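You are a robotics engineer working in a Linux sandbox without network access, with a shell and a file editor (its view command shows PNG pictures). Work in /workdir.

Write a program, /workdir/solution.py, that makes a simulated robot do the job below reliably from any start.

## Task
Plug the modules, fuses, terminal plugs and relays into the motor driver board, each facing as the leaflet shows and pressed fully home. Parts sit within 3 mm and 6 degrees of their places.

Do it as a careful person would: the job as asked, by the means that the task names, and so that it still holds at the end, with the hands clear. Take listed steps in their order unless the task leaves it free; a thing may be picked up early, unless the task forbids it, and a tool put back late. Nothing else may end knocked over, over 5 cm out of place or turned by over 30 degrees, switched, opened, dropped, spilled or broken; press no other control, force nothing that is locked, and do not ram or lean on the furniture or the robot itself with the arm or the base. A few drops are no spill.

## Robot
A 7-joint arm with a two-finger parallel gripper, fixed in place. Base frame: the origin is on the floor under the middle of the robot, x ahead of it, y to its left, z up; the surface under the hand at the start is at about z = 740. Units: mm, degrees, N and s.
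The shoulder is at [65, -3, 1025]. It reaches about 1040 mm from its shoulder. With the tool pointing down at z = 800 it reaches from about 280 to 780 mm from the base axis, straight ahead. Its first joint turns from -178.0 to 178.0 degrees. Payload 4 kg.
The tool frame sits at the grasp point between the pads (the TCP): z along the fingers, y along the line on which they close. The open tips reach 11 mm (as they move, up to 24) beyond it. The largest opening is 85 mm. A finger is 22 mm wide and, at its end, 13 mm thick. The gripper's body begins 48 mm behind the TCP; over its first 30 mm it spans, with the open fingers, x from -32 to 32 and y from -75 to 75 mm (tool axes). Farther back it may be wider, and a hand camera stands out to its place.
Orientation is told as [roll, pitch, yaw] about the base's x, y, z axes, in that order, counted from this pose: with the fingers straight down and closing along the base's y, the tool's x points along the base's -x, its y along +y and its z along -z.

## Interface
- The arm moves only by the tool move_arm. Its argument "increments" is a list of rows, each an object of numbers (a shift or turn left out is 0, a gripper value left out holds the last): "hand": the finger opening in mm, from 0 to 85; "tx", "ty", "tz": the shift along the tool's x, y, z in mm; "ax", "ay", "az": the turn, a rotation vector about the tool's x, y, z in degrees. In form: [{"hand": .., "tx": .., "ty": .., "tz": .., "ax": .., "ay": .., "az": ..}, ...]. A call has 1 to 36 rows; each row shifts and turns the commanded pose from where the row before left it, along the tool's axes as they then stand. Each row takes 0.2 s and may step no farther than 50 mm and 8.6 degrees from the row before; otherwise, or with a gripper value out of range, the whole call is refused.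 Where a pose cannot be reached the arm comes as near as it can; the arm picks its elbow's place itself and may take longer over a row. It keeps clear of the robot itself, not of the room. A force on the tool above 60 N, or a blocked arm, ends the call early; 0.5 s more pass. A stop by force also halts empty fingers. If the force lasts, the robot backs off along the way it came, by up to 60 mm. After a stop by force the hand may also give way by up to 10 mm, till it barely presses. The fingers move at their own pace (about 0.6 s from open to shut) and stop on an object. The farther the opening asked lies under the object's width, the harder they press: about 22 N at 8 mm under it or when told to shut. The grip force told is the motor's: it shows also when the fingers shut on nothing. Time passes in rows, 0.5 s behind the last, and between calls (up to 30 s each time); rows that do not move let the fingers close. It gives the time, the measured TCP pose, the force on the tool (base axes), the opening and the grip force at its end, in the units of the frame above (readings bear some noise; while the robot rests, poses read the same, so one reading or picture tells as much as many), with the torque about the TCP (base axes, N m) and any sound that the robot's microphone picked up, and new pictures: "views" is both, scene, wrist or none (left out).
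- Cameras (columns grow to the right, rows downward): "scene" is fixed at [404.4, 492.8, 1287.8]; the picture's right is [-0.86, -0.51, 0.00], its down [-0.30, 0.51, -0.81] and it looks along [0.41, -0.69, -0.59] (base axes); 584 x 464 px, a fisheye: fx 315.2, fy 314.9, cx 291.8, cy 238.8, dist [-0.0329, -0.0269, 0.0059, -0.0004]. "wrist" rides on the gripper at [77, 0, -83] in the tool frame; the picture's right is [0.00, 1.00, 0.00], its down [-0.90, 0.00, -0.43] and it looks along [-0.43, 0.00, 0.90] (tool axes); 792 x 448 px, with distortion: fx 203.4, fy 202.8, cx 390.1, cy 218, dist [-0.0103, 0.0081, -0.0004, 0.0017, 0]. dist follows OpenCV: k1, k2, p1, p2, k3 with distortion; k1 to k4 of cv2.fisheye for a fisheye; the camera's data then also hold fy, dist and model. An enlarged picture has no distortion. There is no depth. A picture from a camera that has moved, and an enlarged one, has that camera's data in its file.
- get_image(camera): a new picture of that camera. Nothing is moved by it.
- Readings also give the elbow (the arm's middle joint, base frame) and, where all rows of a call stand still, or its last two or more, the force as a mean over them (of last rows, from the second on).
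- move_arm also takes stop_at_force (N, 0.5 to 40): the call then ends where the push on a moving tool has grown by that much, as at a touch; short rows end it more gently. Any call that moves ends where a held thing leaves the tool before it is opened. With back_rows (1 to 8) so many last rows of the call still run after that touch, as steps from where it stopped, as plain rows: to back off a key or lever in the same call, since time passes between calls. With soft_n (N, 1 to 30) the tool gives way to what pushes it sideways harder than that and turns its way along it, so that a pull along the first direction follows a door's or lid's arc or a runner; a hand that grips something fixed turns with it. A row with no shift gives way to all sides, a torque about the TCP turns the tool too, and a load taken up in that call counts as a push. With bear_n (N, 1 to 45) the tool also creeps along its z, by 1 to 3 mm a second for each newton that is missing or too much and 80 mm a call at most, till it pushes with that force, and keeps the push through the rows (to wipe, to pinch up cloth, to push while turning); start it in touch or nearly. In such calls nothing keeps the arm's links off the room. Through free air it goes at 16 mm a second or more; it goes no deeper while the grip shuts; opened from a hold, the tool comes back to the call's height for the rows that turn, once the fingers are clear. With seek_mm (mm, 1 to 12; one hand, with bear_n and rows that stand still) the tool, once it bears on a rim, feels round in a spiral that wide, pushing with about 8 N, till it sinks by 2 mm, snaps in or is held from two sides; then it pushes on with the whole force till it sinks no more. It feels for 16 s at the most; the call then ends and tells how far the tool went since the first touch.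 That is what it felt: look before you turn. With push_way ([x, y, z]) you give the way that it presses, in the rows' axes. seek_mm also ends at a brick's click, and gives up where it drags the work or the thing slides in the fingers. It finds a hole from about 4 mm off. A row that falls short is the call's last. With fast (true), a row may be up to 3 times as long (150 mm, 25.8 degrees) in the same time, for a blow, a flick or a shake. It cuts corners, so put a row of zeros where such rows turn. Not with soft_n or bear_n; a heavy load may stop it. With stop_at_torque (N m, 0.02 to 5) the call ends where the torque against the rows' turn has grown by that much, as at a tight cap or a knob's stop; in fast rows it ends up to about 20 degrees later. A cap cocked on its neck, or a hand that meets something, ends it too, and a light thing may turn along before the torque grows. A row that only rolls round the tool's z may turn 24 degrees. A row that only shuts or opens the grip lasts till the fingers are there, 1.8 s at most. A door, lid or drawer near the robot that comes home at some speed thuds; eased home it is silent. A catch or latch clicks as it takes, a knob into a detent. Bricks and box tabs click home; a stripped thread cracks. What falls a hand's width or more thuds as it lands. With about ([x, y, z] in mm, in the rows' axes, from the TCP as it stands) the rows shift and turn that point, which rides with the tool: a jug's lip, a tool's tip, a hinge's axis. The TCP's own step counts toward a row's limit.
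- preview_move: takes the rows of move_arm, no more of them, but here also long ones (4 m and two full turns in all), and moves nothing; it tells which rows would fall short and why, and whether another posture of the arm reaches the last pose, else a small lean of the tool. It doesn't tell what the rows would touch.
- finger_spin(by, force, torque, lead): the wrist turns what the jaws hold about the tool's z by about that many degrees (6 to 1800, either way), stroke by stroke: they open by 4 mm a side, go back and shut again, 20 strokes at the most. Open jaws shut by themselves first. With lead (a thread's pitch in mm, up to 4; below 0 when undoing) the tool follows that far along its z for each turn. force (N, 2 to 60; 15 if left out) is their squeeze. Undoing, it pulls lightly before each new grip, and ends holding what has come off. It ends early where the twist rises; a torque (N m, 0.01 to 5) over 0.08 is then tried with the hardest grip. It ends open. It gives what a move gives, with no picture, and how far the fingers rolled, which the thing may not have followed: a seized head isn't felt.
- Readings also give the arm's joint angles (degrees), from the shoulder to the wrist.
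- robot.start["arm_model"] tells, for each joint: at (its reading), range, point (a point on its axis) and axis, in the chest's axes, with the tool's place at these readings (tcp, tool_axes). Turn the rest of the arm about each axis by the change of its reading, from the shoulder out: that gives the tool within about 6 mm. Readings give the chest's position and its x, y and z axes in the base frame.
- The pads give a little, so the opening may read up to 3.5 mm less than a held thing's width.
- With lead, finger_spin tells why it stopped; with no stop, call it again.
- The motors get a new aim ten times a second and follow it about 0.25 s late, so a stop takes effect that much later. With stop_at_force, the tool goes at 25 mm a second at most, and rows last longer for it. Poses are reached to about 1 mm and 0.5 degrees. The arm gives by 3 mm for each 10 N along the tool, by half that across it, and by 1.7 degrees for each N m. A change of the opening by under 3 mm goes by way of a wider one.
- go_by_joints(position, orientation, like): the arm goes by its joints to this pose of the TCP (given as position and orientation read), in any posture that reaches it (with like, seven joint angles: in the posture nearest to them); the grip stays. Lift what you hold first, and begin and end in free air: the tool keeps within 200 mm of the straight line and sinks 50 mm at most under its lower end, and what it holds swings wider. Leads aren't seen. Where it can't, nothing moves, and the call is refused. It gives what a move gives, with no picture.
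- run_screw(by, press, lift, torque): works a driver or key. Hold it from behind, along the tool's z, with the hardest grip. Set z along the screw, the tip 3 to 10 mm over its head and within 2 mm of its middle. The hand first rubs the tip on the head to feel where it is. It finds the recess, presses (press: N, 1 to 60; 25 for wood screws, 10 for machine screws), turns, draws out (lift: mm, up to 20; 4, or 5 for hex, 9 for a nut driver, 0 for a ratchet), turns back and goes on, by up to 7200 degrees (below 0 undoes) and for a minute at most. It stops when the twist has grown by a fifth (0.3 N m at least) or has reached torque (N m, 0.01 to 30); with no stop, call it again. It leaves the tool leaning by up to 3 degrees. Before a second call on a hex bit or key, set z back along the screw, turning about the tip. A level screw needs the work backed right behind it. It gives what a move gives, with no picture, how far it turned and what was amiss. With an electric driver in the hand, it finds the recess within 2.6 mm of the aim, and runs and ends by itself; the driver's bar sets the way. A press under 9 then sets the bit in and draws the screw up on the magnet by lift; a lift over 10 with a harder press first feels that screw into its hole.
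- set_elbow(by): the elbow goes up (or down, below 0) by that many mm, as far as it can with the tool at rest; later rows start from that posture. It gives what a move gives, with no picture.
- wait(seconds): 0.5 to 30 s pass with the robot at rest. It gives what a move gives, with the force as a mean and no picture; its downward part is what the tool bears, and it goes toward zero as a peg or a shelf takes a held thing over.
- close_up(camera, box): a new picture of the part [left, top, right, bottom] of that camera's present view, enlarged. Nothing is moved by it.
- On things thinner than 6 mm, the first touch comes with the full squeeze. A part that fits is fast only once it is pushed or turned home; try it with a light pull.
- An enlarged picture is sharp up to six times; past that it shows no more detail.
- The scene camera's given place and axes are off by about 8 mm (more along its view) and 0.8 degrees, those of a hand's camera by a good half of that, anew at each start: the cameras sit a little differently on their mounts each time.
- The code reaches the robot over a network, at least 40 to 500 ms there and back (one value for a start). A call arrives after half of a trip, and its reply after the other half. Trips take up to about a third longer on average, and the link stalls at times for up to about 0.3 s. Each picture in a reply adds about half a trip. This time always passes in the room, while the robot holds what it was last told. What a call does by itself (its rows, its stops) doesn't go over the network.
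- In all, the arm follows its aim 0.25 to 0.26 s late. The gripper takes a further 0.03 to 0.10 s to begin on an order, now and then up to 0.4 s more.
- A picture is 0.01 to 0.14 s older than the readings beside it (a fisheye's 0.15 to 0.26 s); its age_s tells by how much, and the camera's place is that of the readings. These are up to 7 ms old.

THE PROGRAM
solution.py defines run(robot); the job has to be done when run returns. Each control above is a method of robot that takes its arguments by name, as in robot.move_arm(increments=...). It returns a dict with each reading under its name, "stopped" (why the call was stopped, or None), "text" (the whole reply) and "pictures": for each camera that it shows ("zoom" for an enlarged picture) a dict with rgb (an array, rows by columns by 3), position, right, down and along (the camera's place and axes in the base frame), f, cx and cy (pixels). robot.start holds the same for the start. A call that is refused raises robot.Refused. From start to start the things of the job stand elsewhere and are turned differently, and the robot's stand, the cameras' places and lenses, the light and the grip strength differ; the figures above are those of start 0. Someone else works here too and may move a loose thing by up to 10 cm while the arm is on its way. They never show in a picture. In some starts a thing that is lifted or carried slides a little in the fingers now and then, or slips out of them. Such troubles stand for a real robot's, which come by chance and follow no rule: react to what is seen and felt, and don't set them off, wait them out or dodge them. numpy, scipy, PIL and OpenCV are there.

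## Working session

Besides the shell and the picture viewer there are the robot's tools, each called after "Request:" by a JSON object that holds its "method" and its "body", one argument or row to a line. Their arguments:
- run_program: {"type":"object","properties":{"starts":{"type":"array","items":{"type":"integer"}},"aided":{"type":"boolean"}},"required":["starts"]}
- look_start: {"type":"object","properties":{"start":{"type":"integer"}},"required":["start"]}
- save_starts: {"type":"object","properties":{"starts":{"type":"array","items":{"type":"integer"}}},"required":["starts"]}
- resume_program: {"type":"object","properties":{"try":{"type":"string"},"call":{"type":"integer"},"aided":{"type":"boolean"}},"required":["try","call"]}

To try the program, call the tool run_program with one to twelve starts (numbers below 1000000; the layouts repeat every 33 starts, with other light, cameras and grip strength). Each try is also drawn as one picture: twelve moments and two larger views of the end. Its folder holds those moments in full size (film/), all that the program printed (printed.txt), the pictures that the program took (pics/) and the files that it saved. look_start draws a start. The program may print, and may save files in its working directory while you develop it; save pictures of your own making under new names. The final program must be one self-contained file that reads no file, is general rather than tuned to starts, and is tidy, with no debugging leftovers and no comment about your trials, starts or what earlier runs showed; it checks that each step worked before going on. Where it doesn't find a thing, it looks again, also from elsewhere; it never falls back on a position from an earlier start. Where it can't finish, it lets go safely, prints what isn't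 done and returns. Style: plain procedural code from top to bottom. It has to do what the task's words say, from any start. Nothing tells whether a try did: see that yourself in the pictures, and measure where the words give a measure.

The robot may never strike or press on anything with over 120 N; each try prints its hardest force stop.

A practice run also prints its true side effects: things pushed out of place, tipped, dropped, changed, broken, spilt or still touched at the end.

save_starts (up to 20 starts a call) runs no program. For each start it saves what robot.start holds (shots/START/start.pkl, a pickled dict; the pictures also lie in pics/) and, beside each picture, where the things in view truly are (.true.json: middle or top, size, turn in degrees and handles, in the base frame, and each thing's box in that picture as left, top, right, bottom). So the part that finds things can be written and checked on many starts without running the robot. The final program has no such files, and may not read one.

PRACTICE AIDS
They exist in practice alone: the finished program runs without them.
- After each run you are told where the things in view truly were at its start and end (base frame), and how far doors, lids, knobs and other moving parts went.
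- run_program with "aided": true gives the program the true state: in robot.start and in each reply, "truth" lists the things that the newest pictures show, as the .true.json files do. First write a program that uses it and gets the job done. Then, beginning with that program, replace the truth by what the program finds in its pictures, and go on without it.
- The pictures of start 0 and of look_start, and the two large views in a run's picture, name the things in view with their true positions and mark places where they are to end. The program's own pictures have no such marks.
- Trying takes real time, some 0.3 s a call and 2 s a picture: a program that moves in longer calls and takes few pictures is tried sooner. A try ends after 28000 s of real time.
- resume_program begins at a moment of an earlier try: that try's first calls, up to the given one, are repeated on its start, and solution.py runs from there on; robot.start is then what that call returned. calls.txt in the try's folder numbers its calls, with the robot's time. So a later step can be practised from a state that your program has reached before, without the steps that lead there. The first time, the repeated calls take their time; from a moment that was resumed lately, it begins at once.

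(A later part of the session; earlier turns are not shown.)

```bash
cd /workdir; cat src/40_motion* src/60_plan*
```

```text
# ---------------------------------------------------------------------------------------------
# Moving
# ---------------------------------------------------------------------------------------------

ROW_KEYS = ("tx", "ty", "tz", "ax", "ay", "az")


class Setback(Exception):
    """A step didn't work out; the part has to be looked at and planned for again."""


def note(reply):
    axes = Rotation.from_euler("xyz", reply["orientation"], degrees=True).as_matrix() @ TOOL_DOWN
    job.reading, job.tool = reply, make_pose(axes, reply["position"])
    job.snapped |= "snap" in str(reply.get("heard"))
    if job.held is not None:
        job.held.pose = job.tool @ job.held.grip


def check_hold():
    if job.held is not None and job.reading["opening"] < job.held.width - 4.5:
        job.held, job.aim = None, job.tool
        raise Setback("it slipped out of the fingers")


def rows_through(poses):
    """The rows that take the commanded pose through the poses."""
    steps = inverse(np.array([job.aim] + list(poses[:-1]))) @ np.array(poses)
    turns = Rotation.from_matrix(steps[:, :3, :3]).as_rotvec(degrees=True)
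    return [dict(zip(ROW_KEYS, map(float, row))) for row in np.c_[steps[:, :3, 3], turns]]


def straight(start, end, stride):
    """Poses on the straight way to `end`, at most `stride` mm and a quarter as many degrees apart."""
    distance, angle = apart(start, end)
    count = max(1, int(np.ceil(max(distance / stride, angle / min(max(stride / 4, 1), 8)))))
    shares = np.arange(1, count + 1)[:, None] / count
    return list(twisted(start, np.zeros(3), shares * difference(start, end)))


def follow(poses, opening=None, **options):
    """Move through the poses, one row each; tells whether the arm went on to the end."""
    for first in range(0, len(poses), 36):
        way = np.array([job.aim] + list(poses[first:first + 36]))
        rows = rows_through(way[1:])
        if opening is not None:
            rows[0]["hand"] = float(opening)
        note(job.robot.move_arm(increments=rows, **options))
        check_hold()
        if job.reading["stopped"]:
            fine = np.array([pose for pair in zip(way, way[1:]) for pose in straight(*pair, 0.3)])
            job.aim = fine[np.linalg.norm(fine[:, :3, 3] - job.tool[:3, 3], axis=1).argmin()]
            if apart(job.aim, job.tool)[0] > 2 or apart(job.aim, job.tool)[1] > 1:
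                job.aim = job.tool
            return False
        job.aim = way[-1]
    return True


def correct_aim(gain):
    """Draw the estimate of the commanded pose towards the pose that the free tool has taken."""
    job.aim = twisted(job.aim, np.zeros(3), gain * difference(job.aim, job.tool))


def slide(goal, stride=20, opening=None):
    """Move straight through free air."""
    arrived = follow(straight(job.aim, goal, stride) + [goal], opening)
    correct_aim(0.35)
    return arrived


def edge_to(goal, tolerance):
    """Get to a nearby pose within a tolerance, if the joints allow that."""
    for _ in range(6):
        follow([goal] * 2)
        if apart(job.tool, goal)[0] < tolerance or job.reading["stopped"]:
            break
        correct_aim(0.6)
        tolerance *= 1.15


def feel(goal, force, stride=2):
    """Move straight until something pushes back; tells whether it did."""
    return not follow(straight(job.aim, goal, stride), stop_at_force=force)


def set_fingers(opening, rows=4):
    follow([job.aim] * rows, opening)


def to_polar(pose, last_joint):
    """Radius, bearing and height about the shoulder, the tool's lean (2) and its roll."""
    x, y, z = pose[:3, 3] - job.shoulder
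    bearing = np.degrees(np.arctan2(y, x))
    axes = turn("z", -bearing) @ pose[:3, :3]
    lean = unit(np.cross(-UP, axes[:, 2])) * np.arccos(np.clip(-axes[2, 2], -1, 1))
    level = Rotation.from_rotvec(-lean).as_matrix() @ axes
    roll = np.degrees(np.arctan2(level[1, 0], level[0, 0]))
    roll += 360 * np.round((last_joint - roll) / 360)
    return np.array([np.hypot(x, y), bearing, z, *np.degrees(lean[:2]), roll])


def from_polar(polar):
    radius, bearing, height = polar[:, :3].T
    lean = Rotation.from_rotvec(np.c_[polar[:, 3:5], 0 * radius], degrees=True).as_matrix()
    frame = turn("z", bearing)
    return make_pose(frame @ lean @ turn("z", polar[:, 5] + 180) @ TOOL_DOWN,
                     job.shoulder + radius[:, None] * frame[:, :, 0] + height[:, None] * UP)


def row_lengths(poses):
    """How many full rows it takes from each pose to the next."""
    steps = inverse(poses[:-1]) @ poses[1:]
    return np.maximum(np.linalg.norm(steps[:, :3, 3], axis=1) / 46,
                      np.degrees(Rotation.from_matrix(steps[:, :3, :3]).magnitude()) / 7.9)


def route(stations):
    """Poses, a quarter of a row apart, through stations in polar form, slowing down at each."""
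    poses = [from_polar(stations[0][None])[0]]
    for start, end in zip(stations, stations[1:]):
        shares = np.linspace(0, 1, 21)
        way = np.r_[0, np.cumsum(row_lengths(from_polar(start + shares[:, None] * (end - start))))]
        if way[-1] > 0.01:
            rows = int(np.ceil(way[-1] + 0.6))
            pace = np.repeat(np.r_[np.ones(rows - 1), 0.4], 4)
            shares = np.interp(np.cumsum(pace) / pace.sum() * way[-1], way, shares)
            poses += list(from_polar(start + shares[:, None] * (end - start)))
    return np.array(poses)


def room_around(poses, openings, bodies, enough):
    """The least gap between the bodies and the hand with what it holds, at each pose."""
    boxes = np.r_[finger_boxes(min(openings), max(openings)), hand_boxes(max(openings))]
    gaps = clearance(poses, boxes, bodies, enough)
    if job.held is not None:
        solid = KINDS[job.held.name].solid
        gaps = np.minimum(gaps, clearance(poses @ job.held.grip, solid, bodies, enough))
    return gaps


def keeps_clear(poses, openings, bodies, margin=14):
    """Whether a way keeps a margin from the bodies; near its ends it may be as close as they are."""
    gaps = room_around(poses, openings, bodies, margin)
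    way = np.r_[0, np.cumsum(row_lengths(poses))]
    needed = np.minimum(np.minimum(gaps[0] + 3 * way, gaps[-1] + 3 * (way[-1] - way)), margin)
    return (gaps >= needed - 3).all()


def routes(goal):
    """Ways to a goal, the direct one first, then higher ones and those nearer to the robot."""
    start = to_polar(job.aim, job.reading["joint angles"][6])
    end = to_polar(goal, posture(goal[None])[0][0, 6])
    yield [start, end]
    for height in job.table - job.shoulder[2] + np.array([90, 110, 135, 180, 250]):
        above = [np.r_[polar[:2], max(polar[2], height), polar[3:]] for polar in (start, end)]
        yield [start, *above, end]
        upright = [np.r_[np.clip(polar[0], 380, 520), polar[1], height, 0, 0, polar[5]]
                   for polar in above]
        yield [start, above[0], upright[0], above[1], end]
        yield [start, above[0], upright[1], above[1], end]
        yield [start, above[0], *upright, above[1], end]


def falls_short(poses):
    """Whether the arm itself says that it couldn't follow the poses."""
    picks = np.unique(np.linspace(0, len(poses) - 1, 36).round().astype(int))
    try:
        reply = job.robot.preview_move(increments=rows_through([poses[pick] for pick in picks]))
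    except job.robot.Refused:
        return True
    return "would fall short" in reply


def within_reach(poses):
    """Whether a way stays within easy reach once it has got there."""
    fine = np.isfinite(posture(poses)[1])
    return fine[fine.argmax():].all()


def unwind():
    """Bring a wound-up arm back to its usual posture, in the free air high above the table."""
    start = to_polar(job.aim, job.reading["joint angles"][6])
    high = np.array([380, start[1], job.table + 330 - job.shoulder[2], 0, 0, start[5]])
    follow(list(route([start, start + [0, 0, 70, 0, 0, 0], high])[4::4]))
    for lean, roll in itertools.product((40, 20, 0), (0, 90, -90)):
        rest = from_polar(np.array([[high[0] + 5 * lean, *high[1:3], 0, -lean, roll]]))
        angles = Rotation.from_matrix(rest[0, :3, :3] @ TOOL_DOWN).as_euler("xyz", degrees=True)
        try:
            note(job.robot.go_by_joints(position=rest[0, :3, 3].tolist(), orientation=angles.tolist(),
                                        like=posture(rest)[0][0].tolist()))
        except job.robot.Refused:
            continue
        break
    job.aim = job.tool
    check_hold()


def travel(goal, opening=None):
    """Go to a pose on a way that is free and within reach."""
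    if abs(posture(job.tool[None])[0][0] - job.reading["joint angles"])[[2, 4]].max() > 75:
        unwind()
    openings = [job.reading["opening"]] + [opening] * (opening is not None)
    for stations in routes(goal):
        poses = route(stations)
        if len(poses) < 2:
            return slide(goal, opening=opening)
        rows = list(poses[4::4])
        if not (keeps_clear(poses, openings, [table_body(TALLEST_PART)])
                and keeps_clear(poses, openings, surroundings(but=job.held))
                and within_reach(poses[4::2]) and not falls_short(rows)):
            continue
        arrived = follow(rows + [goal], opening)
        distance, angle = apart(job.tool, goal)
        correct_aim(0.8 if distance < 4 and angle < 2 else 1)
        if not arrived or distance > 8 or angle > 4:
            raise Setback(f"the arm was stopped on its way ({job.reading['stopped']})")
        return
    raise Setback("there is no free way for the arm")


# ---------------------------------------------------------------------------------------------
# Choosing how to grip
# ---------------------------------------------------------------------------------------------

HOVER = 50  # how far above a grip the hand arrives and leaves


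def pad_fits(face, along, aside):
    """Places for a pad on a face's points: how far it goes along and aside, and the grip's weakness."""
    depths, sides = face @ along, face @ aside
    step = max(np.ptp(depths) / 14, 0.7)
    tips, offsets = (values.ravel() for values in np.meshgrid(
        np.arange(depths.min() + 2.5, depths.max() + 2, step),
        np.arange(-12, 12.1, 2) + (sides.min() + sides.max()) / 2))
    touched = ((depths < tips[:, None]) & (depths > tips[:, None] - 30)
               & (abs(sides - offsets[:, None]) < FINGER_WIDTH / 2)).astype(float)
    counts = np.maximum(touched.sum(1), 1)
    centres = touched @ face / counts[:, None]
    radii = np.sqrt(np.maximum(touched @ (face ** 2).sum(1) / counts - (centres ** 2).sum(1), 0.1))
    off_axis = np.linalg.norm(centres[:, :2], axis=1)
    off_pad = abs(centres @ aside - offsets)
    weakness = 5 / radii + 12 / np.sqrt(counts) + 0.7 * off_axis / radii + 0.04 * off_pad
    return tips, offsets, weakness


@lru_cache(maxsize=None)
def grasps(name):
    """All ways to grip a kind of part: the tool's poses in its frame, the widths and weaknesses."""
    kind, found = KINDS[name], []
    for (low, high), closing in itertools.product(kind.grips, (0, 1)):
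        width, spans = high[closing] - low[closing], [np.arange(a + 0.35, b, 0.7) for a, b in zip(low, high)]
        spans[closing] = [0]
        face = np.array(list(itertools.product(*spans)))
        across = np.eye(3)[closing]
        for angle in np.arange(-180, 180, 7.5):
            along = turn("xy"[closing], angle) @ -UP
            aside = np.cross(across, along)
            tips, offsets, weakness = pad_fits(face, along, aside)
            points = (np.outer(tips - tip_reach(width), along) + np.outer(offsets, aside)
                      + across * (low + high) / 2)
            for sign in (1, -1):
                poses = make_pose(np.c_[sign * aside, sign * across, along], points)
                boxes = np.r_[finger_boxes(width + 0.2, width + 8), hand_boxes(width)]
                boxes[:, 1, 2] += 1
                good = weakness < min(weakness.min() + 5, 9)
                good[good] = clearance(poses[good], boxes, [(make_pose(), kind.solid)], 1) > 0
                found += [(pose, width, weak, len(found)) for pose, weak in zip(poses[good], weakness[good])]
    poses, widths, weakness, firsts = map(np.array, zip(*found))
    return SimpleNamespace(poses=poses, widths=widths, weakness=weakness, firsts=firsts)


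def lean_of(poses):
    return np.degrees(np.arccos(np.clip(-poses[..., 2, 2], -1, 1)))


def way_out(tools):
    """The direction in which the open fingers come and go: as near to up as their pads allow."""
    return unit(UP - tools[..., 2:3, 1] * tools[..., :3, 1])


def reach_costs(tools):
    """The arm's strain at tool poses and above them; infinite where it can't get there."""
    costs = np.where(lean_of(tools) < 66, 0.0, np.inf)
    for height in (0, HOVER):
        some = np.isfinite(costs)
        if some.any():
            costs[some] += posture(shifted(tools[some], height * UP))[1]
    return costs


def room_costs(tools, widths, openings, bodies, least=0.35):
    """How tight it is for the hand at tool poses and on its way there; infinite where it collides."""
    costs = np.zeros(len(tools))
    for width, opening in set(zip(widths, openings)):
        for height in (0, 6, 15, 30, HOVER):
            some = np.flatnonzero((widths == width) & (openings == opening) & np.isfinite(costs))
            if not len(some):
                break
            poses = shifted(tools[some], height * way_out(tools[some]))
            fingers = clearance(poses, finger_boxes(opening if height else width, opening), bodies, 2.5)
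            hand = clearance(poses, hand_boxes(opening), bodies, 8)
            tight = np.where((fingers > least) & (hand > 3), 0.3 * (2.5 - fingers) + 0.15 * (8 - hand), np.inf)
            costs[some] = np.maximum(costs[some], tight)
    return costs


def seat_of(spot):
    """The pose of the part that sits at one of the PLACES."""
    _, name, x, y = spot
    return job.board @ make_pose(position=[x, y, SOCKETS[KINDS[name].socket][2]])


def seats(name, seat):
    return [seat, seat @ make_pose(turn("z", 180))] if KINDS[name].symmetric else [seat]


def seating_costs(part, seat, poses, widths):
    """The cost of pushing a part into a seat with each of some grasps."""
    tools = seat @ poses
    costs = reach_costs(tools) + (lean_of(tools) / 40) ** 2
    some = np.isfinite(costs)
    costs[some] += room_costs(tools[some], widths[some], widths[some] + 6, surroundings(part))
    return costs


def lying_poses(name, point):
    """The poses in which a part may be set down at a point of the table, and their risks."""
    kind, poses, risks = KINDS[name], [], []
    for index, (down, tip) in enumerate(rests(name)):
        if tip > 7:
            pose = levelled(make_pose(position=-kind.middle), kind.middle, down)
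            pose = shifted(pose, -place(pose, kind.hull)[:, 2].min() * UP)
            poses += list(make_pose(turn("z", np.arange(0, 360, 20)), point) @ pose)
            risks += [2.5 + 20 / tip + 4 * job.toppled[name, index]] * 18
    return np.array(poses), np.array(risks)


def outlook(part, seat, point):
    """What it costs to get a part into a seat, with or without setting it down at a point.

    Gives, for each grasp, the cost of seating it and of setting it down first; and, for each way
    of lying there, the pose, the cost from there on and the best next grasp.
    """
    options = grasps(part.name)
    direct = np.min([seating_costs(part, pose, options.poses, options.widths)
                     for pose in seats(part.name, seat)], axis=0) + options.weakness
    lying, risks = lying_poses(part.name, point)
    leaders, groups = np.unique(options.firsts, return_inverse=True)
    holds = np.empty((len(lying), len(direct)), np.float32)
    for first in range(0, len(lying), 18):
        tools = lying[first] @ options.poses
        costs = np.where(lean_of(tools) < 58, 0.5 * (lean_of(tools) / 45) ** 2, np.inf)
        some = np.isfinite(costs)
        costs[some] += room_costs(tools[some], options.widths[some], options.widths[some] + 10,
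                                  [table_body()])
        turned = (lying[first:first + 18, None] @ options.poses[leaders]).reshape(-1, 4, 4)
        holds[first:first + 18] = costs + reach_costs(turned).reshape(18, -1)[:, groups]
    onward = direct
    for _ in range(2):
        values = risks + (holds + onward).min(1)
        following = (holds + onward).argmin(1)
        aside = (holds + values[:, None]).min(0) + 0.6 * options.weakness
        onward = np.minimum(direct, aside)
    return SimpleNamespace(direct=direct, aside=aside, lying=lying, values=values, following=following)


def picking_costs(part, tools, widths, openings):
    """The cost of taking hold of a loose part at each of some tool poses."""
    costs = 0.5 * (lean_of(tools) / 45) ** 2 + reach_costs(tools)
    some = np.isfinite(costs)
    costs[some] += room_costs(tools[some], widths[some], openings[some], surroundings(part))
    for failure in part.failed:
        costs += 3 * (np.einsum("nij,ij->n", tools[:, :3, :3], failure[:3, :3]) > 2.85)
    return costs


def plan_grip(part, seat):
    """The best way to take hold of a part squarely for a seat, or None."""
    options = grasps(part.name)
    ahead = outlook(part, seat, free_spots(middle_of(part), part)[0])
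    onward, tools, plans = np.minimum(ahead.direct, ahead.aside), part.pose @ options.poses, []
    for spare in (4.5, 2):
        openings = options.widths + 2 * spare
        costs = onward + picking_costs(part, tools, options.widths, openings) + 2 / spare
        best = costs.argmin()
        plans.append(SimpleNamespace(
            part=part, tool=tools[best], width=options.widths[best], opening=openings[best],
            cost=costs[best], direct=ahead.direct[best] <= ahead.aside[best]))
    plan = min(plans, key=lambda plan: plan.cost)
    return plan if np.isfinite(plan.cost) else None


def pinches(points, tips):
    """How the fingers would close on a part's points, with their tips' middle at some poses.

    Gives the tool poses that are centred on the part, its widths there and the holds' weaknesses.
    """
    local = place_many(inverse(tips), points)
    depth = np.minimum(FINGER_WIDTH / 2 - abs(local[..., 0]), -local[..., 2])
    across = local[..., 1]
    low, outer_low = (np.where(depth > least, across, 50).min(1) for least in (1, -1))
    high, outer_high = (np.where(depth > least, across, -50).max(1) for least in (1, -1))
    sides = [(depth > 1) & (abs(across - end[:, None]) < 0.8) for end in (low, high)]
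    counts = np.maximum([side.sum(1) for side in sides], 1)
    first, second = (np.einsum("np,npi->ni", side, local) / count[:, None]
                     for side, count in zip(sides, counts))
    askew = np.linalg.norm((first - second)[:, ::2], axis=1) / np.maximum(high - low, 0.1)
    off_middle = np.linalg.norm(((first + second) / 2 - local.mean(1))[:, ::2], axis=1)
    weakness = (30 * np.minimum(askew, 1) ** 2 + 9 / np.sqrt(counts.min(0)) + 0.15 * off_middle
                + 0.7 * np.clip(outer_high - outer_low - (high - low), 0, 9) + 20 * (high - low < 3))
    widths = np.clip(np.ceil(outer_high - outer_low), 3, 75)
    offsets = np.c_[0 * low, (outer_low + outer_high) / 2, -tip_reach(widths)]
    return tips @ make_pose(position=offsets), widths, weakness


def plan_pinch(part):
    """Any hold, square or not, by which a part can be lifted out of a tight spot; or None."""
    kind, bodies = KINDS[part.name], surroundings(part)
    points = place(part.pose, filling(kind.solid, np.sqrt(kind.area) / 11))

    def score(tips):
        tools, widths, weakness = pinches(points, tips)
        gaps = np.minimum(clearance(tools, finger_boxes(widths - 1, widths + 4), bodies, 1.5),
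                          clearance(tools, hand_boxes(50), bodies, 6) - 4.5)
        return 5 * gaps - weakness - np.minimum(reach_costs(tools), 12) - abs(tools[:, 2, 1]) * 4

    heading, roll, lean = job.random.uniform([0, -10, -60], [360, 10, 60], (1500, 3)).T
    axes = turn("z", heading) @ turn("x", roll) @ turn("y", lean) @ TOOL_DOWN
    corner_first = np.clip(30 * axes[:, 2:, 0], -9, 9) * axes[:, :, 0] + 2 * axes[:, :, 2]
    tips = make_pose(axes, middle_of(part) + corner_first)
    tips, values = climb(score, tips, np.zeros(3), [(150, 4, 8, 3), (60, 8, 5, 1.5), (40, 8, 2, 0.6)])
    tools, widths, _ = pinches(points, tips)
    costs = picking_costs(part, tools, widths, widths + 4) - values
    best = costs.argmin()
    if costs[best] > 14:
        return None
    return SimpleNamespace(part=part, tool=tools[best], width=widths[best], opening=widths[best] + 4,
                           cost=costs[best], direct=False)


def resting_places(part, seat):
    """Tool poses that set the held part down well for its next grip, the best first."""
    options, bodies = grasps(part.name), surroundings(part)
    spots = free_spots(middle_of(part), part)
    for _ in range(3):
        ahead = outlook(part, seat, spots[0])
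        tools, widths = ahead.lying @ inverse(part.grip), np.full(len(ahead.lying), part.width)
        costs = (np.minimum(ahead.values, 60) + reach_costs(tools) + 0.5 * (lean_of(tools) / 45) ** 2
                 + room_costs(tools, widths, widths + 8, bodies, least=-3))
        widths = options.widths[ahead.following]
        costs += np.minimum(room_costs(ahead.lying @ options.poses[ahead.following], widths,
                                       widths + 9, bodies), 6)
        costs += abs(posture(tools)[0] - job.reading["joint angles"]).max(1) / 300
        yield from (tools[choice] for choice in np.argsort(costs)[:3] if np.isfinite(costs[choice]))
        spots = spots[np.linalg.norm(spots - spots[0], axis=1) > 90]
    yield from places_as_it_hangs(part)


def places_as_it_hangs(part):
    """Tool poses that bring the held part down on a free spot without tipping it."""
    middle, tips = middle_of(part), corners(finger_boxes(part.width, part.width)).reshape(-1, 3)
    lowest = np.r_[place(part.pose, KINDS[part.name].hull), place(job.tool, tips)][:, 2].min()
    hanging = shifted(job.tool, -np.r_[middle[:2], lowest - 0.5])
    for spot in free_spots(middle, part)[:60:12]:
        tools = make_pose(turn("z", np.arange(0, 360, 20)), spot) @ hanging
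        widths = np.full(len(tools), part.width)
        costs = reach_costs(tools) + room_costs(tools, widths, widths + 8, surroundings(part), -3)
        if np.isfinite(costs.min()):
            yield tools[costs.argmin()]
```

```bash
cd /workdir; cat src/50_find*
```

```text
# ---------------------------------------------------------------------------------------------
# Finding the board, the leaflet and the parts
# ---------------------------------------------------------------------------------------------

ON_TABLE = np.diag([0.0, 0, 1, 1, 1, 0])  # the twists that keep a thing flat on the table
SIGHT_ANGLE = 12  # between the tool's axis and the line of sight to what is looked at
PART_COLOURS = sorted({COLOUR[kind.colour] for kind in KINDS.values()})


def aimed(heading, slant, point, distance, roll=0):
    """Tool poses in which the camera sees a point from a distance, clear of the fingers.

    The line of sight leans by `slant` towards `heading` (the top of the picture), by `roll` aside.
    """
    axes = turn("z", heading + 180) @ turn("y", slant) @ turn("x", roll) @ TOOL_DOWN
    eyes = point - distance * axes[..., 2]
    axes = axes @ turn("y", SIGHT_ANGLE)
    return make_pose(axes, eyes - axes @ job.mount[:3, 3])


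def bearing_of(point):
    x, y, _ = point - job.shoulder
    return np.degrees(np.arctan2(y, x))


def survey(round_):
    """Pictures of the whole table from high above; each round has other points of view."""
    stations = [(bearing, 430, 0) for bearing in (58, 7, -44)]
    stations += [(bearing, 740, 17) for bearing in (-30, -5, 20, 45)]
    rise = max(job.table + 350 - job.aim[2, 3], 0) * (job.leaflet is None)
    slide(shifted(job.aim, rise * UP), 30)
    views = []
    for bearing, radius, slant in stations[::1 if bearing_of(job.tool[:3, 3]) > 0 else -1]:
        point = job.shoulder + radius * turn("z", bearing + 9 * np.sin(2 * round_))[:, 0]
        point[2] = job.table
        pose = aimed(bearing + 30 * np.sin(2 * round_), slant + 6 * round_, point, 450 + 2 * slant)
        try:
            travel(pose, 85)
        except Setback:
            continue
        views.append(look(point, 480))
    return views


def commonest_colour(views):
    """The colour that most of the pictures' pixels have."""
    pixels = np.vstack([view.rgb[::6, ::6].reshape(-1, 3) for view in views])
    logs = np.log(pixels + 8)
    hues = logs[:, [0, 2]] - logs[:, [1]]
    alike = np.ones(len(pixels), bool)
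    for radius in (0.15, 0.08, 0.05):
        alike = np.linalg.norm(hues - np.median(hues[alike], axis=0), axis=1) < radius
    return np.median(pixels[alike], axis=0)


def grid(length, width, spacing):
    """Points that fill a rectangle round the origin."""
    xs, ys = (np.linspace(-size / 2, size / 2, int(size / spacing) + 2) for size in (length, width))
    return np.array([(x, y, 0) for x in xs for y in ys])


def rim(length, width, spacing):
    return edge_points(np.array([box(0, 0, length, width, 0, 0)]), spacing)[0]


def fit_standing(marks, views, height):
    """The pose of a large thing that faces the robot more or less.

    A mark is some of its points, a colour (None for any but the table's), and +1 if the points
    have that colour or -1 if they don't.
    """
    layers = []
    for view in views:
        tone = tones(cv2.resize(view.rgb, None, fx=0.5, fy=0.5, interpolation=cv2.INTER_AREA))
        table = likeness(tone, COLOUR["table"])
        lens = np.diag([view.focal / 2, view.focal / 2, 1])
        lens[:2, 2] = (view.centre + 0.5) / 2 + 0.5
        for points, colour, sign in marks:
            values = 2 - table if colour is None else likeness(tone, COLOUR[colour]) - table - 1
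            values = cv2.GaussianBlur(np.clip(values, -1, 1), (0, 0), 1)
            layers.append((lens @ inverse(view.camera)[:3], points, np.pad(sign * values, 1)))

    def score(poses):
        total = np.zeros(len(poses))
        for projection, points, values in layers:
            matrix = projection @ poses
            image = np.swapaxes(matrix[:, :, :3] @ points.T + matrix[:, :, 3:], 1, 2)
            total += lookup(values, image[..., :2] / np.maximum(image[..., 2:], 1)).sum(1)
        return total

    positions = job.random.uniform([380, -350, height], [950, 450, height], (6000, 3))
    poses = make_pose(turn("z", job.random.uniform(-140, -40, len(positions))), positions)
    stages = [(150, 5, 8, 30), (50, 8, 3, 10), (10, 20, 0.8, 3)]
    return climb(score, poses, np.zeros(3), stages, ON_TABLE)[0][0]


def find_board(views):
    marks = [(np.r_[grid(260, 160, 30), rim(274, 174, 15)], "board", 1),
             (rim(286, 186, 15), "board", -1)]
    for low, high in FIXTURE.boxes[:2]:
        centre, (length, width, _) = np.r_[(low + high)[:2] / 2, high[2]], high - low
        marks += [(centre + rim(length - 10, width - 10, 20), "tray", 1),
                  (centre + rim(length + 10, width + 10, 20), "tray", -1)]
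    return fit_standing(marks, views, job.table + BOARD_HEIGHT)


def find_leaflet(views):
    sheet = make_pose(turn("x", 90 - LEAFLET_LEAN)) @ make_pose(position=[0, LEAFLET_LENGTH / 2, 0])
    inner, outer = (rim(LEAFLET_WIDTH + grow, LEAFLET_LENGTH + grow, 10) for grow in (-8, 14))
    face = grid(LEAFLET_WIDTH - 30, LEAFLET_LENGTH - 30, 45)
    marks = [(place(sheet, inner[inner[:, 1] < 60]), "white", 1), (place(sheet, face), None, 1),
             (place(sheet, outer[outer[:, 1] < 60]), None, -1)]
    return fit_standing(marks, views, job.table)


@lru_cache(maxsize=None)
def printed_outlines():
    """Points on the outlines that are printed round the sockets, and the lines' directions."""
    boxes = [box(x, y, *SOCKETS[KINDS[name].socket][3:], 0, 0) for _, name, x, y in PLACES]
    points, _, along = edge_points(np.array(boxes), 2.5)
    return points, along


def outlines_in_view(view, board):
    points = place(board, printed_outlines()[0])
    sockets = FIXTURE.boxes[-len(PLACES):] + [[-0.6, -0.6, 0], [0.6, 0.6, 0]]
    blockers = [(board, sockets), (view.tool, finger_boxes(view.opening, view.opening))]
    return inside(view, project(view, points), 10) & ~hidden(blockers, view.camera[:3, 3], points)


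def apparent_board(view):
    """The board's pose as this one view shows it."""
    red = np.log(view.rgb[..., 0] + 20)
    lines = np.minimum(cv2.morphologyEx(red, cv2.MORPH_TOPHAT, np.ones((7, 7), np.uint8)), 0.6)
    lines = cv2.GaussianBlur(lines, (0, 0), 1.8) - cv2.GaussianBlur(lines, (0, 0), 6)
    points = printed_outlines()[0][outlines_in_view(view, job.board)][::2]

    def score(poses):
        return lookup(lines, project(view, place_many(poses, points))).sum(1)

    twists = job.random.normal(size=(8000, 6)) * [0, 0, 0.01, 7, 7, 7]
    return climb(score, twisted(job.board, np.zeros(3), twists), np.zeros(3),
                 [(60, 8, 0.5, 2), (10, 20, 0.3, 0.7)])[0][0]


def match_outlines(view, board, reach):
    """The outline points that show in a view, their pixels and the lines' normals there."""
    seen = outlines_in_view(view, board)
    points, along = (values[seen] for values in printed_outlines())
    pixels, normals = image_normals(view, place(board, points), along @ board[:3, :3].T)
    lines = profiles(np.ascontiguousarray(view.rgb[..., 0]), pixels, normals, reach + 3)
    offsets, merit = best_peaks(lines[:, 3:-3], lines[:, 3:-3] - (lines[:, 6:] + lines[:, :-6]) / 2)
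    clear = merit > 8
    return points[clear], (pixels + offsets[:, None] * normals)[clear], normals[clear]


def calibrate(views, boards, height=None):
    """Fit the camera's mount and the board's pose to the print; gives the share that agrees.

    `boards` is where the board seems to be in each view, `height` its height if that is known.
    """
    def board_pose(values):
        return twisted(job.board, np.zeros(3), np.r_[0, 0, values[6:10]])

    def misses(values, matches):
        jitters = values[10:].reshape(-1, 3)
        errors = []
        for view, jitter, (points, pixels, normals) in zip(views, jitters, matches):
            camera = shifted(mounted(view.told, values[:6]), jitter)
            seen = project(view, place(board_pose(values), points), camera)
            errors.append(((seen - pixels) * normals).sum(1))
        return errors

    def residuals(values, matches):
        off_level = 0 if height is None else board_pose(values)[2, 3] - height
        errors = np.concatenate(misses(values, matches))
        return np.r_[errors / (1 + (errors / tolerance) ** 2) ** 0.25, 6 * values[10:], 9 * off_level]

    values = np.r_[job.mount_error, np.zeros(4 + 3 * len(views))]
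    for reach, tolerance in ((4, 2.0), (3, 0.6), (3, 0.4)):
        matches = [match_outlines(view, board, reach) for view, board in zip(views, boards)]
        scales = np.r_[[0.01] * 3, [1] * 3, 0.01, np.ones(len(values) - 7)]
        values = least_squares(residuals, values, x_scale=scales, args=(matches,), max_nfev=25).x
        for view in views:
            view.camera = mounted(view.told, values[:6])
        boards = [shifted(board_pose(values), -jitter) for jitter in values[10:].reshape(-1, 3)]
    shares = [np.mean(abs(errors) < 1) for errors in misses(values, matches)]
    job.mount_error, job.board = values[:6], board_pose(values)
    job.table = job.board[2, 3] - BOARD_HEIGHT
    return np.array(shares)


def view_poses(point, distance):
    """Free poses from which the camera sees a point, their directions of view and their costs."""
    heading, slant, roll = np.array(list(itertools.product(
        range(-135, 136, 15), range(-45, 46, 15), range(-40, 41, 20))), float).T
    poses = aimed(bearing_of(point) + heading, slant, point, distance, roll)
    directions = unit(point - (poses @ job.mount)[:, :3, 3])
    angles, strain = posture(poses)
    lowest = place_many(poses, corners(finger_boxes(85, 85)).reshape(-1, 3))[..., 2].min(1)
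    usable = np.isfinite(strain) & (directions[:, 2] < -0.55) & (lowest > job.table + 52)
    usable[usable] = room_around(poses[usable], [85], surroundings(), 20) > 14
    poses, directions, angles, strain = (values[usable] for values in (poses, directions, angles, strain))
    costs = strain + abs(angles - job.reading["joint angles"]).max(1) / 60
    for body_pose, boxes in surroundings()[1:]:
        for aside in np.r_[np.eye(3), -np.eye(3)[:2]] * 7:
            origin = place(inverse(body_pose), point + aside)
            if not ((origin > boxes[:, 0]) & (origin < boxes[:, 1])).all(1).any():
                costs += 0.7 * (cast(boxes, origin, -directions @ body_pose[:3, :3])[0] < distance)
    return poses, directions, costs


def look_anew(point, span, earlier, distance=190, wish=None):
    """A view of a point from another direction than the earlier ones, if possible along `wish`."""
    poses, directions, costs = (np.concatenate(values) for values in zip(
        view_poses(point, distance), view_poses(point, distance + 70)))
    costs += 1.5 * (np.linalg.norm((poses @ job.mount)[:, :3, 3] - point, axis=1) > distance + 30)
    for view in earlier:
        cosines = directions @ unit(point - view.camera[:3, 3])
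        costs += np.maximum(58 - np.degrees(np.arccos(np.clip(cosines, -1, 1))), 0) / 8
    if wish is not None:
        costs -= 4 * directions @ wish
    for choice in np.argsort(costs)[:40:5]:
        try:
            travel(poses[choice], 85)
        except Setback:
            continue
        return look(point, span)
    raise Setback("it can't be seen from near by")


def board_views(round_):
    """Views of the board from all round."""
    views = []
    for x, heading, slant in ((-50, -110, -28), (-50, -70, 30), (50, -25, 14), (0, 10, -18),
                              (50, 70, 30), (50, 110, -28)):
        point = place(job.board, np.array([x, 0.0, 0]))
        try:
            travel(aimed(heading + 15 * round_, slant - 5 * round_, point, 215))
        except Setback:
            continue
        views.append(look(point, 150))
    return views


def sightings(views, threshold=1.0):
    """Patches in the views that no known thing explains: their place and their colours' areas."""
    found = []
    for view in views:
        paint_backdrop(view)
        scale = pixels_per_mm(view, on_level(view, np.array([[396.0, 224.0]]), job.table)[0])
        maps = evidence(view, PART_COLOURS, 2.5 * scale)
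        stack = np.array([maps[colour] for colour in PART_COLOURS])
        mask = cv2.GaussianBlur(stack.max(0), (0, 0), 1.6 * scale) > threshold
        count, labels = cv2.connectedComponents(mask.astype(np.uint8))
        for label in range(1, count):
            rows, columns = np.nonzero(labels == label)
            centre = np.array([[columns.mean(), rows.mean()]])
            point = on_level(view, centre, job.table + 9)[0]
            cell = pixels_per_mm(view, point) ** -2
            radius = np.linalg.norm((point - job.shoulder)[:2])
            if 25 < len(rows) * cell < 3500 and 150 < radius < 950 and on_table(point):
                values = stack[:, rows, columns]
                areas = ((values > values.max(0) - 1) & (values > threshold)).sum(1) * cell
                found.append((point, areas))
    spots = []
    for point, areas in sorted(found, key=lambda patch: -patch[1].sum()):
        near = [spot for spot in spots if np.linalg.norm(spot.points[0] - point) < 24]
        if near:
            near[0].points.append(point)
            near[0].areas = near[0].areas + areas
        else:
            spots.append(SimpleNamespace(points=[point], areas=areas))
    for spot in spots:
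        spot.point = np.mean(spot.points, axis=0)
        pixels = [project(view, spot.point) for view in views]
        chances = sum(inside(view, pixel, 4) and lookup(view.backdrop, pixel) != ANY_COLOUR
                      for view, pixel in zip(views, pixels))
        spot.areas = dict(zip(PART_COLOURS, spot.areas / len(spot.points)))
        spot.share = len(spot.points) / max(chances, len(spot.points))
    return spots


def on_table(point):
    """Whether a point lies on the stretch of the table round the board."""
    x, y, _ = place(inverse(job.board), point)
    return abs(x) < 590 and -350 < y < 420


def free_spots(near, but=None, taken=()):
    """Points on the table within easy reach, the roomiest and nearest first."""
    points = grid(400, 1000, 20) + [500, job.board[1, 3], job.table]
    radii = np.linalg.norm((points - job.shoulder)[:, :2], axis=1)
    points = points[(radii > 380) & (radii < 620)]
    bodies = surroundings(but)[1:]
    bodies += [(make_pose(position=point), np.array([box(0, 0, 50, 50, 0, 9)])) for point in taken]
    gaps = clearance(make_pose(position=points), np.array([box(0, 0, 1, 1, 0, 40)]), bodies, 90)
    return points[np.argsort(np.linalg.norm(points - near, axis=1) - 12 * gaps)]


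def feel_table(taken):
    """The table's height, from a light touch of the shut fingers away from the taken points."""
    for spot in free_spots(job.tool[:3, 3], taken=taken)[:40:15]:
        touch = make_pose(turn("z", bearing_of(spot) + 180) @ TOOL_DOWN, spot + tip_reach(0) * UP)
        travel(shifted(touch, 60 * UP), 0)
        touched = (feel(shifted(touch, 6 * UP), 3, stride=5)
                   or feel(shifted(touch, -6 * UP), 3, stride=0.7))
        height = job.tool[2, 3] - tip_reach(0)
        slide(shifted(touch, 60 * UP))
        if touched and abs(height - job.table) < 3:
            return height
    return job.table


def set_up():
    """Find the board and the leaflet and calibrate the camera; gives the views of the table."""
    for round_ in range(3):
        job.table, job.mount_error = TABLE_GUESS, np.zeros(6)
        views = survey(round_)
        if len(views) < 3:
            continue
        job.table_colour = commonest_colour(views)
        job.board, job.leaflet = find_board(views), find_leaflet(views)
        close = board_views(round_)
        if len(close) < 4 or calibrate(close, [apparent_board(view) for view in close]).min() < 0.7:
            continue
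        for view in views:
            view.camera = mounted(view.told, job.mount_error)
        job.leaflet = find_leaflet(views)
        height = feel_table([spot.point for spot in sightings(views)])
        calibrate(close, [job.board] * len(close), height + BOARD_HEIGHT)
        return views
    raise Setback("the board wasn't found")


def missing():
    """The names of the parts that aren't accounted for, with their numbers."""
    return Counter(name for _, name, _, _ in PLACES) - Counter(
        part.name for part in job.loose + job.fitted)


def resemblance(name, spot):
    """How much a patch looks like a kind of part; 0 is the most."""
    kind = KINDS[name]
    own = spot.areas[COLOUR[kind.colour]]
    if kind.colour == "black":
        own = max(own, spot.areas[COLOUR["grey"]])
    foreign = max(spot.areas[COLOUR[colour]] for colour in ("orange", "red", "purple", "green")
                  if colour != kind.colour and (colour, kind.colour) != ("orange", "brown"))
    return np.log(spot.share) - abs(np.log((own + 10) / kind.area)) - foreign / 200


def overlaps(fit, parts):
    bodies = [part_body(part) for part in parts]
    return clearance(fit.pose[None], KINDS[fit.name].grips, bodies)[0] < -2


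def face_hidden(fit):
    """Whether a display lies on its face, so that no view can tell which way round it is."""
    return fit.name == "display module" and fit.pose[2, 2] < -0.7


def inspect(point):
    """Look closely at a point and note the part that lies there; tells whether there is one."""
    views, wish = [], None
    for count in range(1, 5):
        try:
            views.append(look_anew(point, 80, views, wish=wish))
        except Setback:
            return False
        spots = [spot for view in views[-2:] for spot in sightings([view], 0.5)
                 if np.linalg.norm(spot.point - point) < 32]
        names = [name for name in KINDS if any(resemblance(name, spot) > -2 for spot in spots)]
        if count == 1:
            continue
        fits = [search_pose(name, views[-3:], point, 7) for name in names]
        fits = [fit for fit in fits if fit.match > 0.5 and not overlaps(fit, job.loose + job.fitted)]
        if not fits:
            return False
        fit = max(fits, key=lambda fit: fit.merit)
        sure = fit.agreement > 0.5 and (fit.lead > CLEAR_LEAD or face_hidden(fit))
        if sure or (count == 4 and fit.agreement > 0.38):
            job.loose.append(SimpleNamespace(name=fit.name, pose=fit.pose, failed=[],
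                                             lead=fit.lead, confirmed=False))
            return True
        if fit.agreement < 0.25 and count == 3:
            return False
        point, wish = middle_of(fit), -fit.pose[:3, 2] if fit.agreement > 0.38 else None
    return False


def follow_up(views, threshold, least):
    """Inspect the patches in the views that look most like the missing parts, the nearest first."""
    spots, tried = sightings(views, threshold), Counter()
    while True:
        chosen = []
        for name, count in missing().items():
            ranked = sorted(spots, key=lambda spot: -resemblance(name, spot))[:count]
            chosen += [(name, spot) for spot in ranked
                       if resemblance(name, spot) > least and tried[name] < 6]
        if not chosen:
            return
        name, spot = min(chosen, key=lambda pair: np.linalg.norm(pair[1].point - job.tool[:3, 3]))
        known = len(job.loose)
        if inspect(spot.point) and name in missing() and job.loose[-1].name != name:
            if np.linalg.norm(middle_of(job.loose[-1]) - spot.point) > 14:
                inspect(spot.point)
        tried[name] += len(job.loose) == known
        spots = [other for other in spots if other is not spot and all(
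            np.linalg.norm(middle_of(part) - other.point) > 16 for part in job.loose[known:])]


def search_for(name, near=None):
    """Look for a missing part: where it was last, then round there, then all over the table."""
    if near is not None:
        point = np.r_[near[:2], near[2] - above_ground(near) + 8]
        views = []
        for span in (200, 300, 420):
            try:
                views.append(look_anew(point, span, views, distance=0.4 * span + 150, wish=-UP))
            except Setback:
                continue
            follow_up(views, 1.0, -1.5)
            if name not in missing():
                return
        if inspect(point) and name not in missing():
            return
    for round_ in range(3):
        follow_up(survey(round_ + 1 - job.searches % 2), 0.5 if round_ else 1.0, -2.5 - round_)
        if name not in missing():
            return
    job.searches += 1
```

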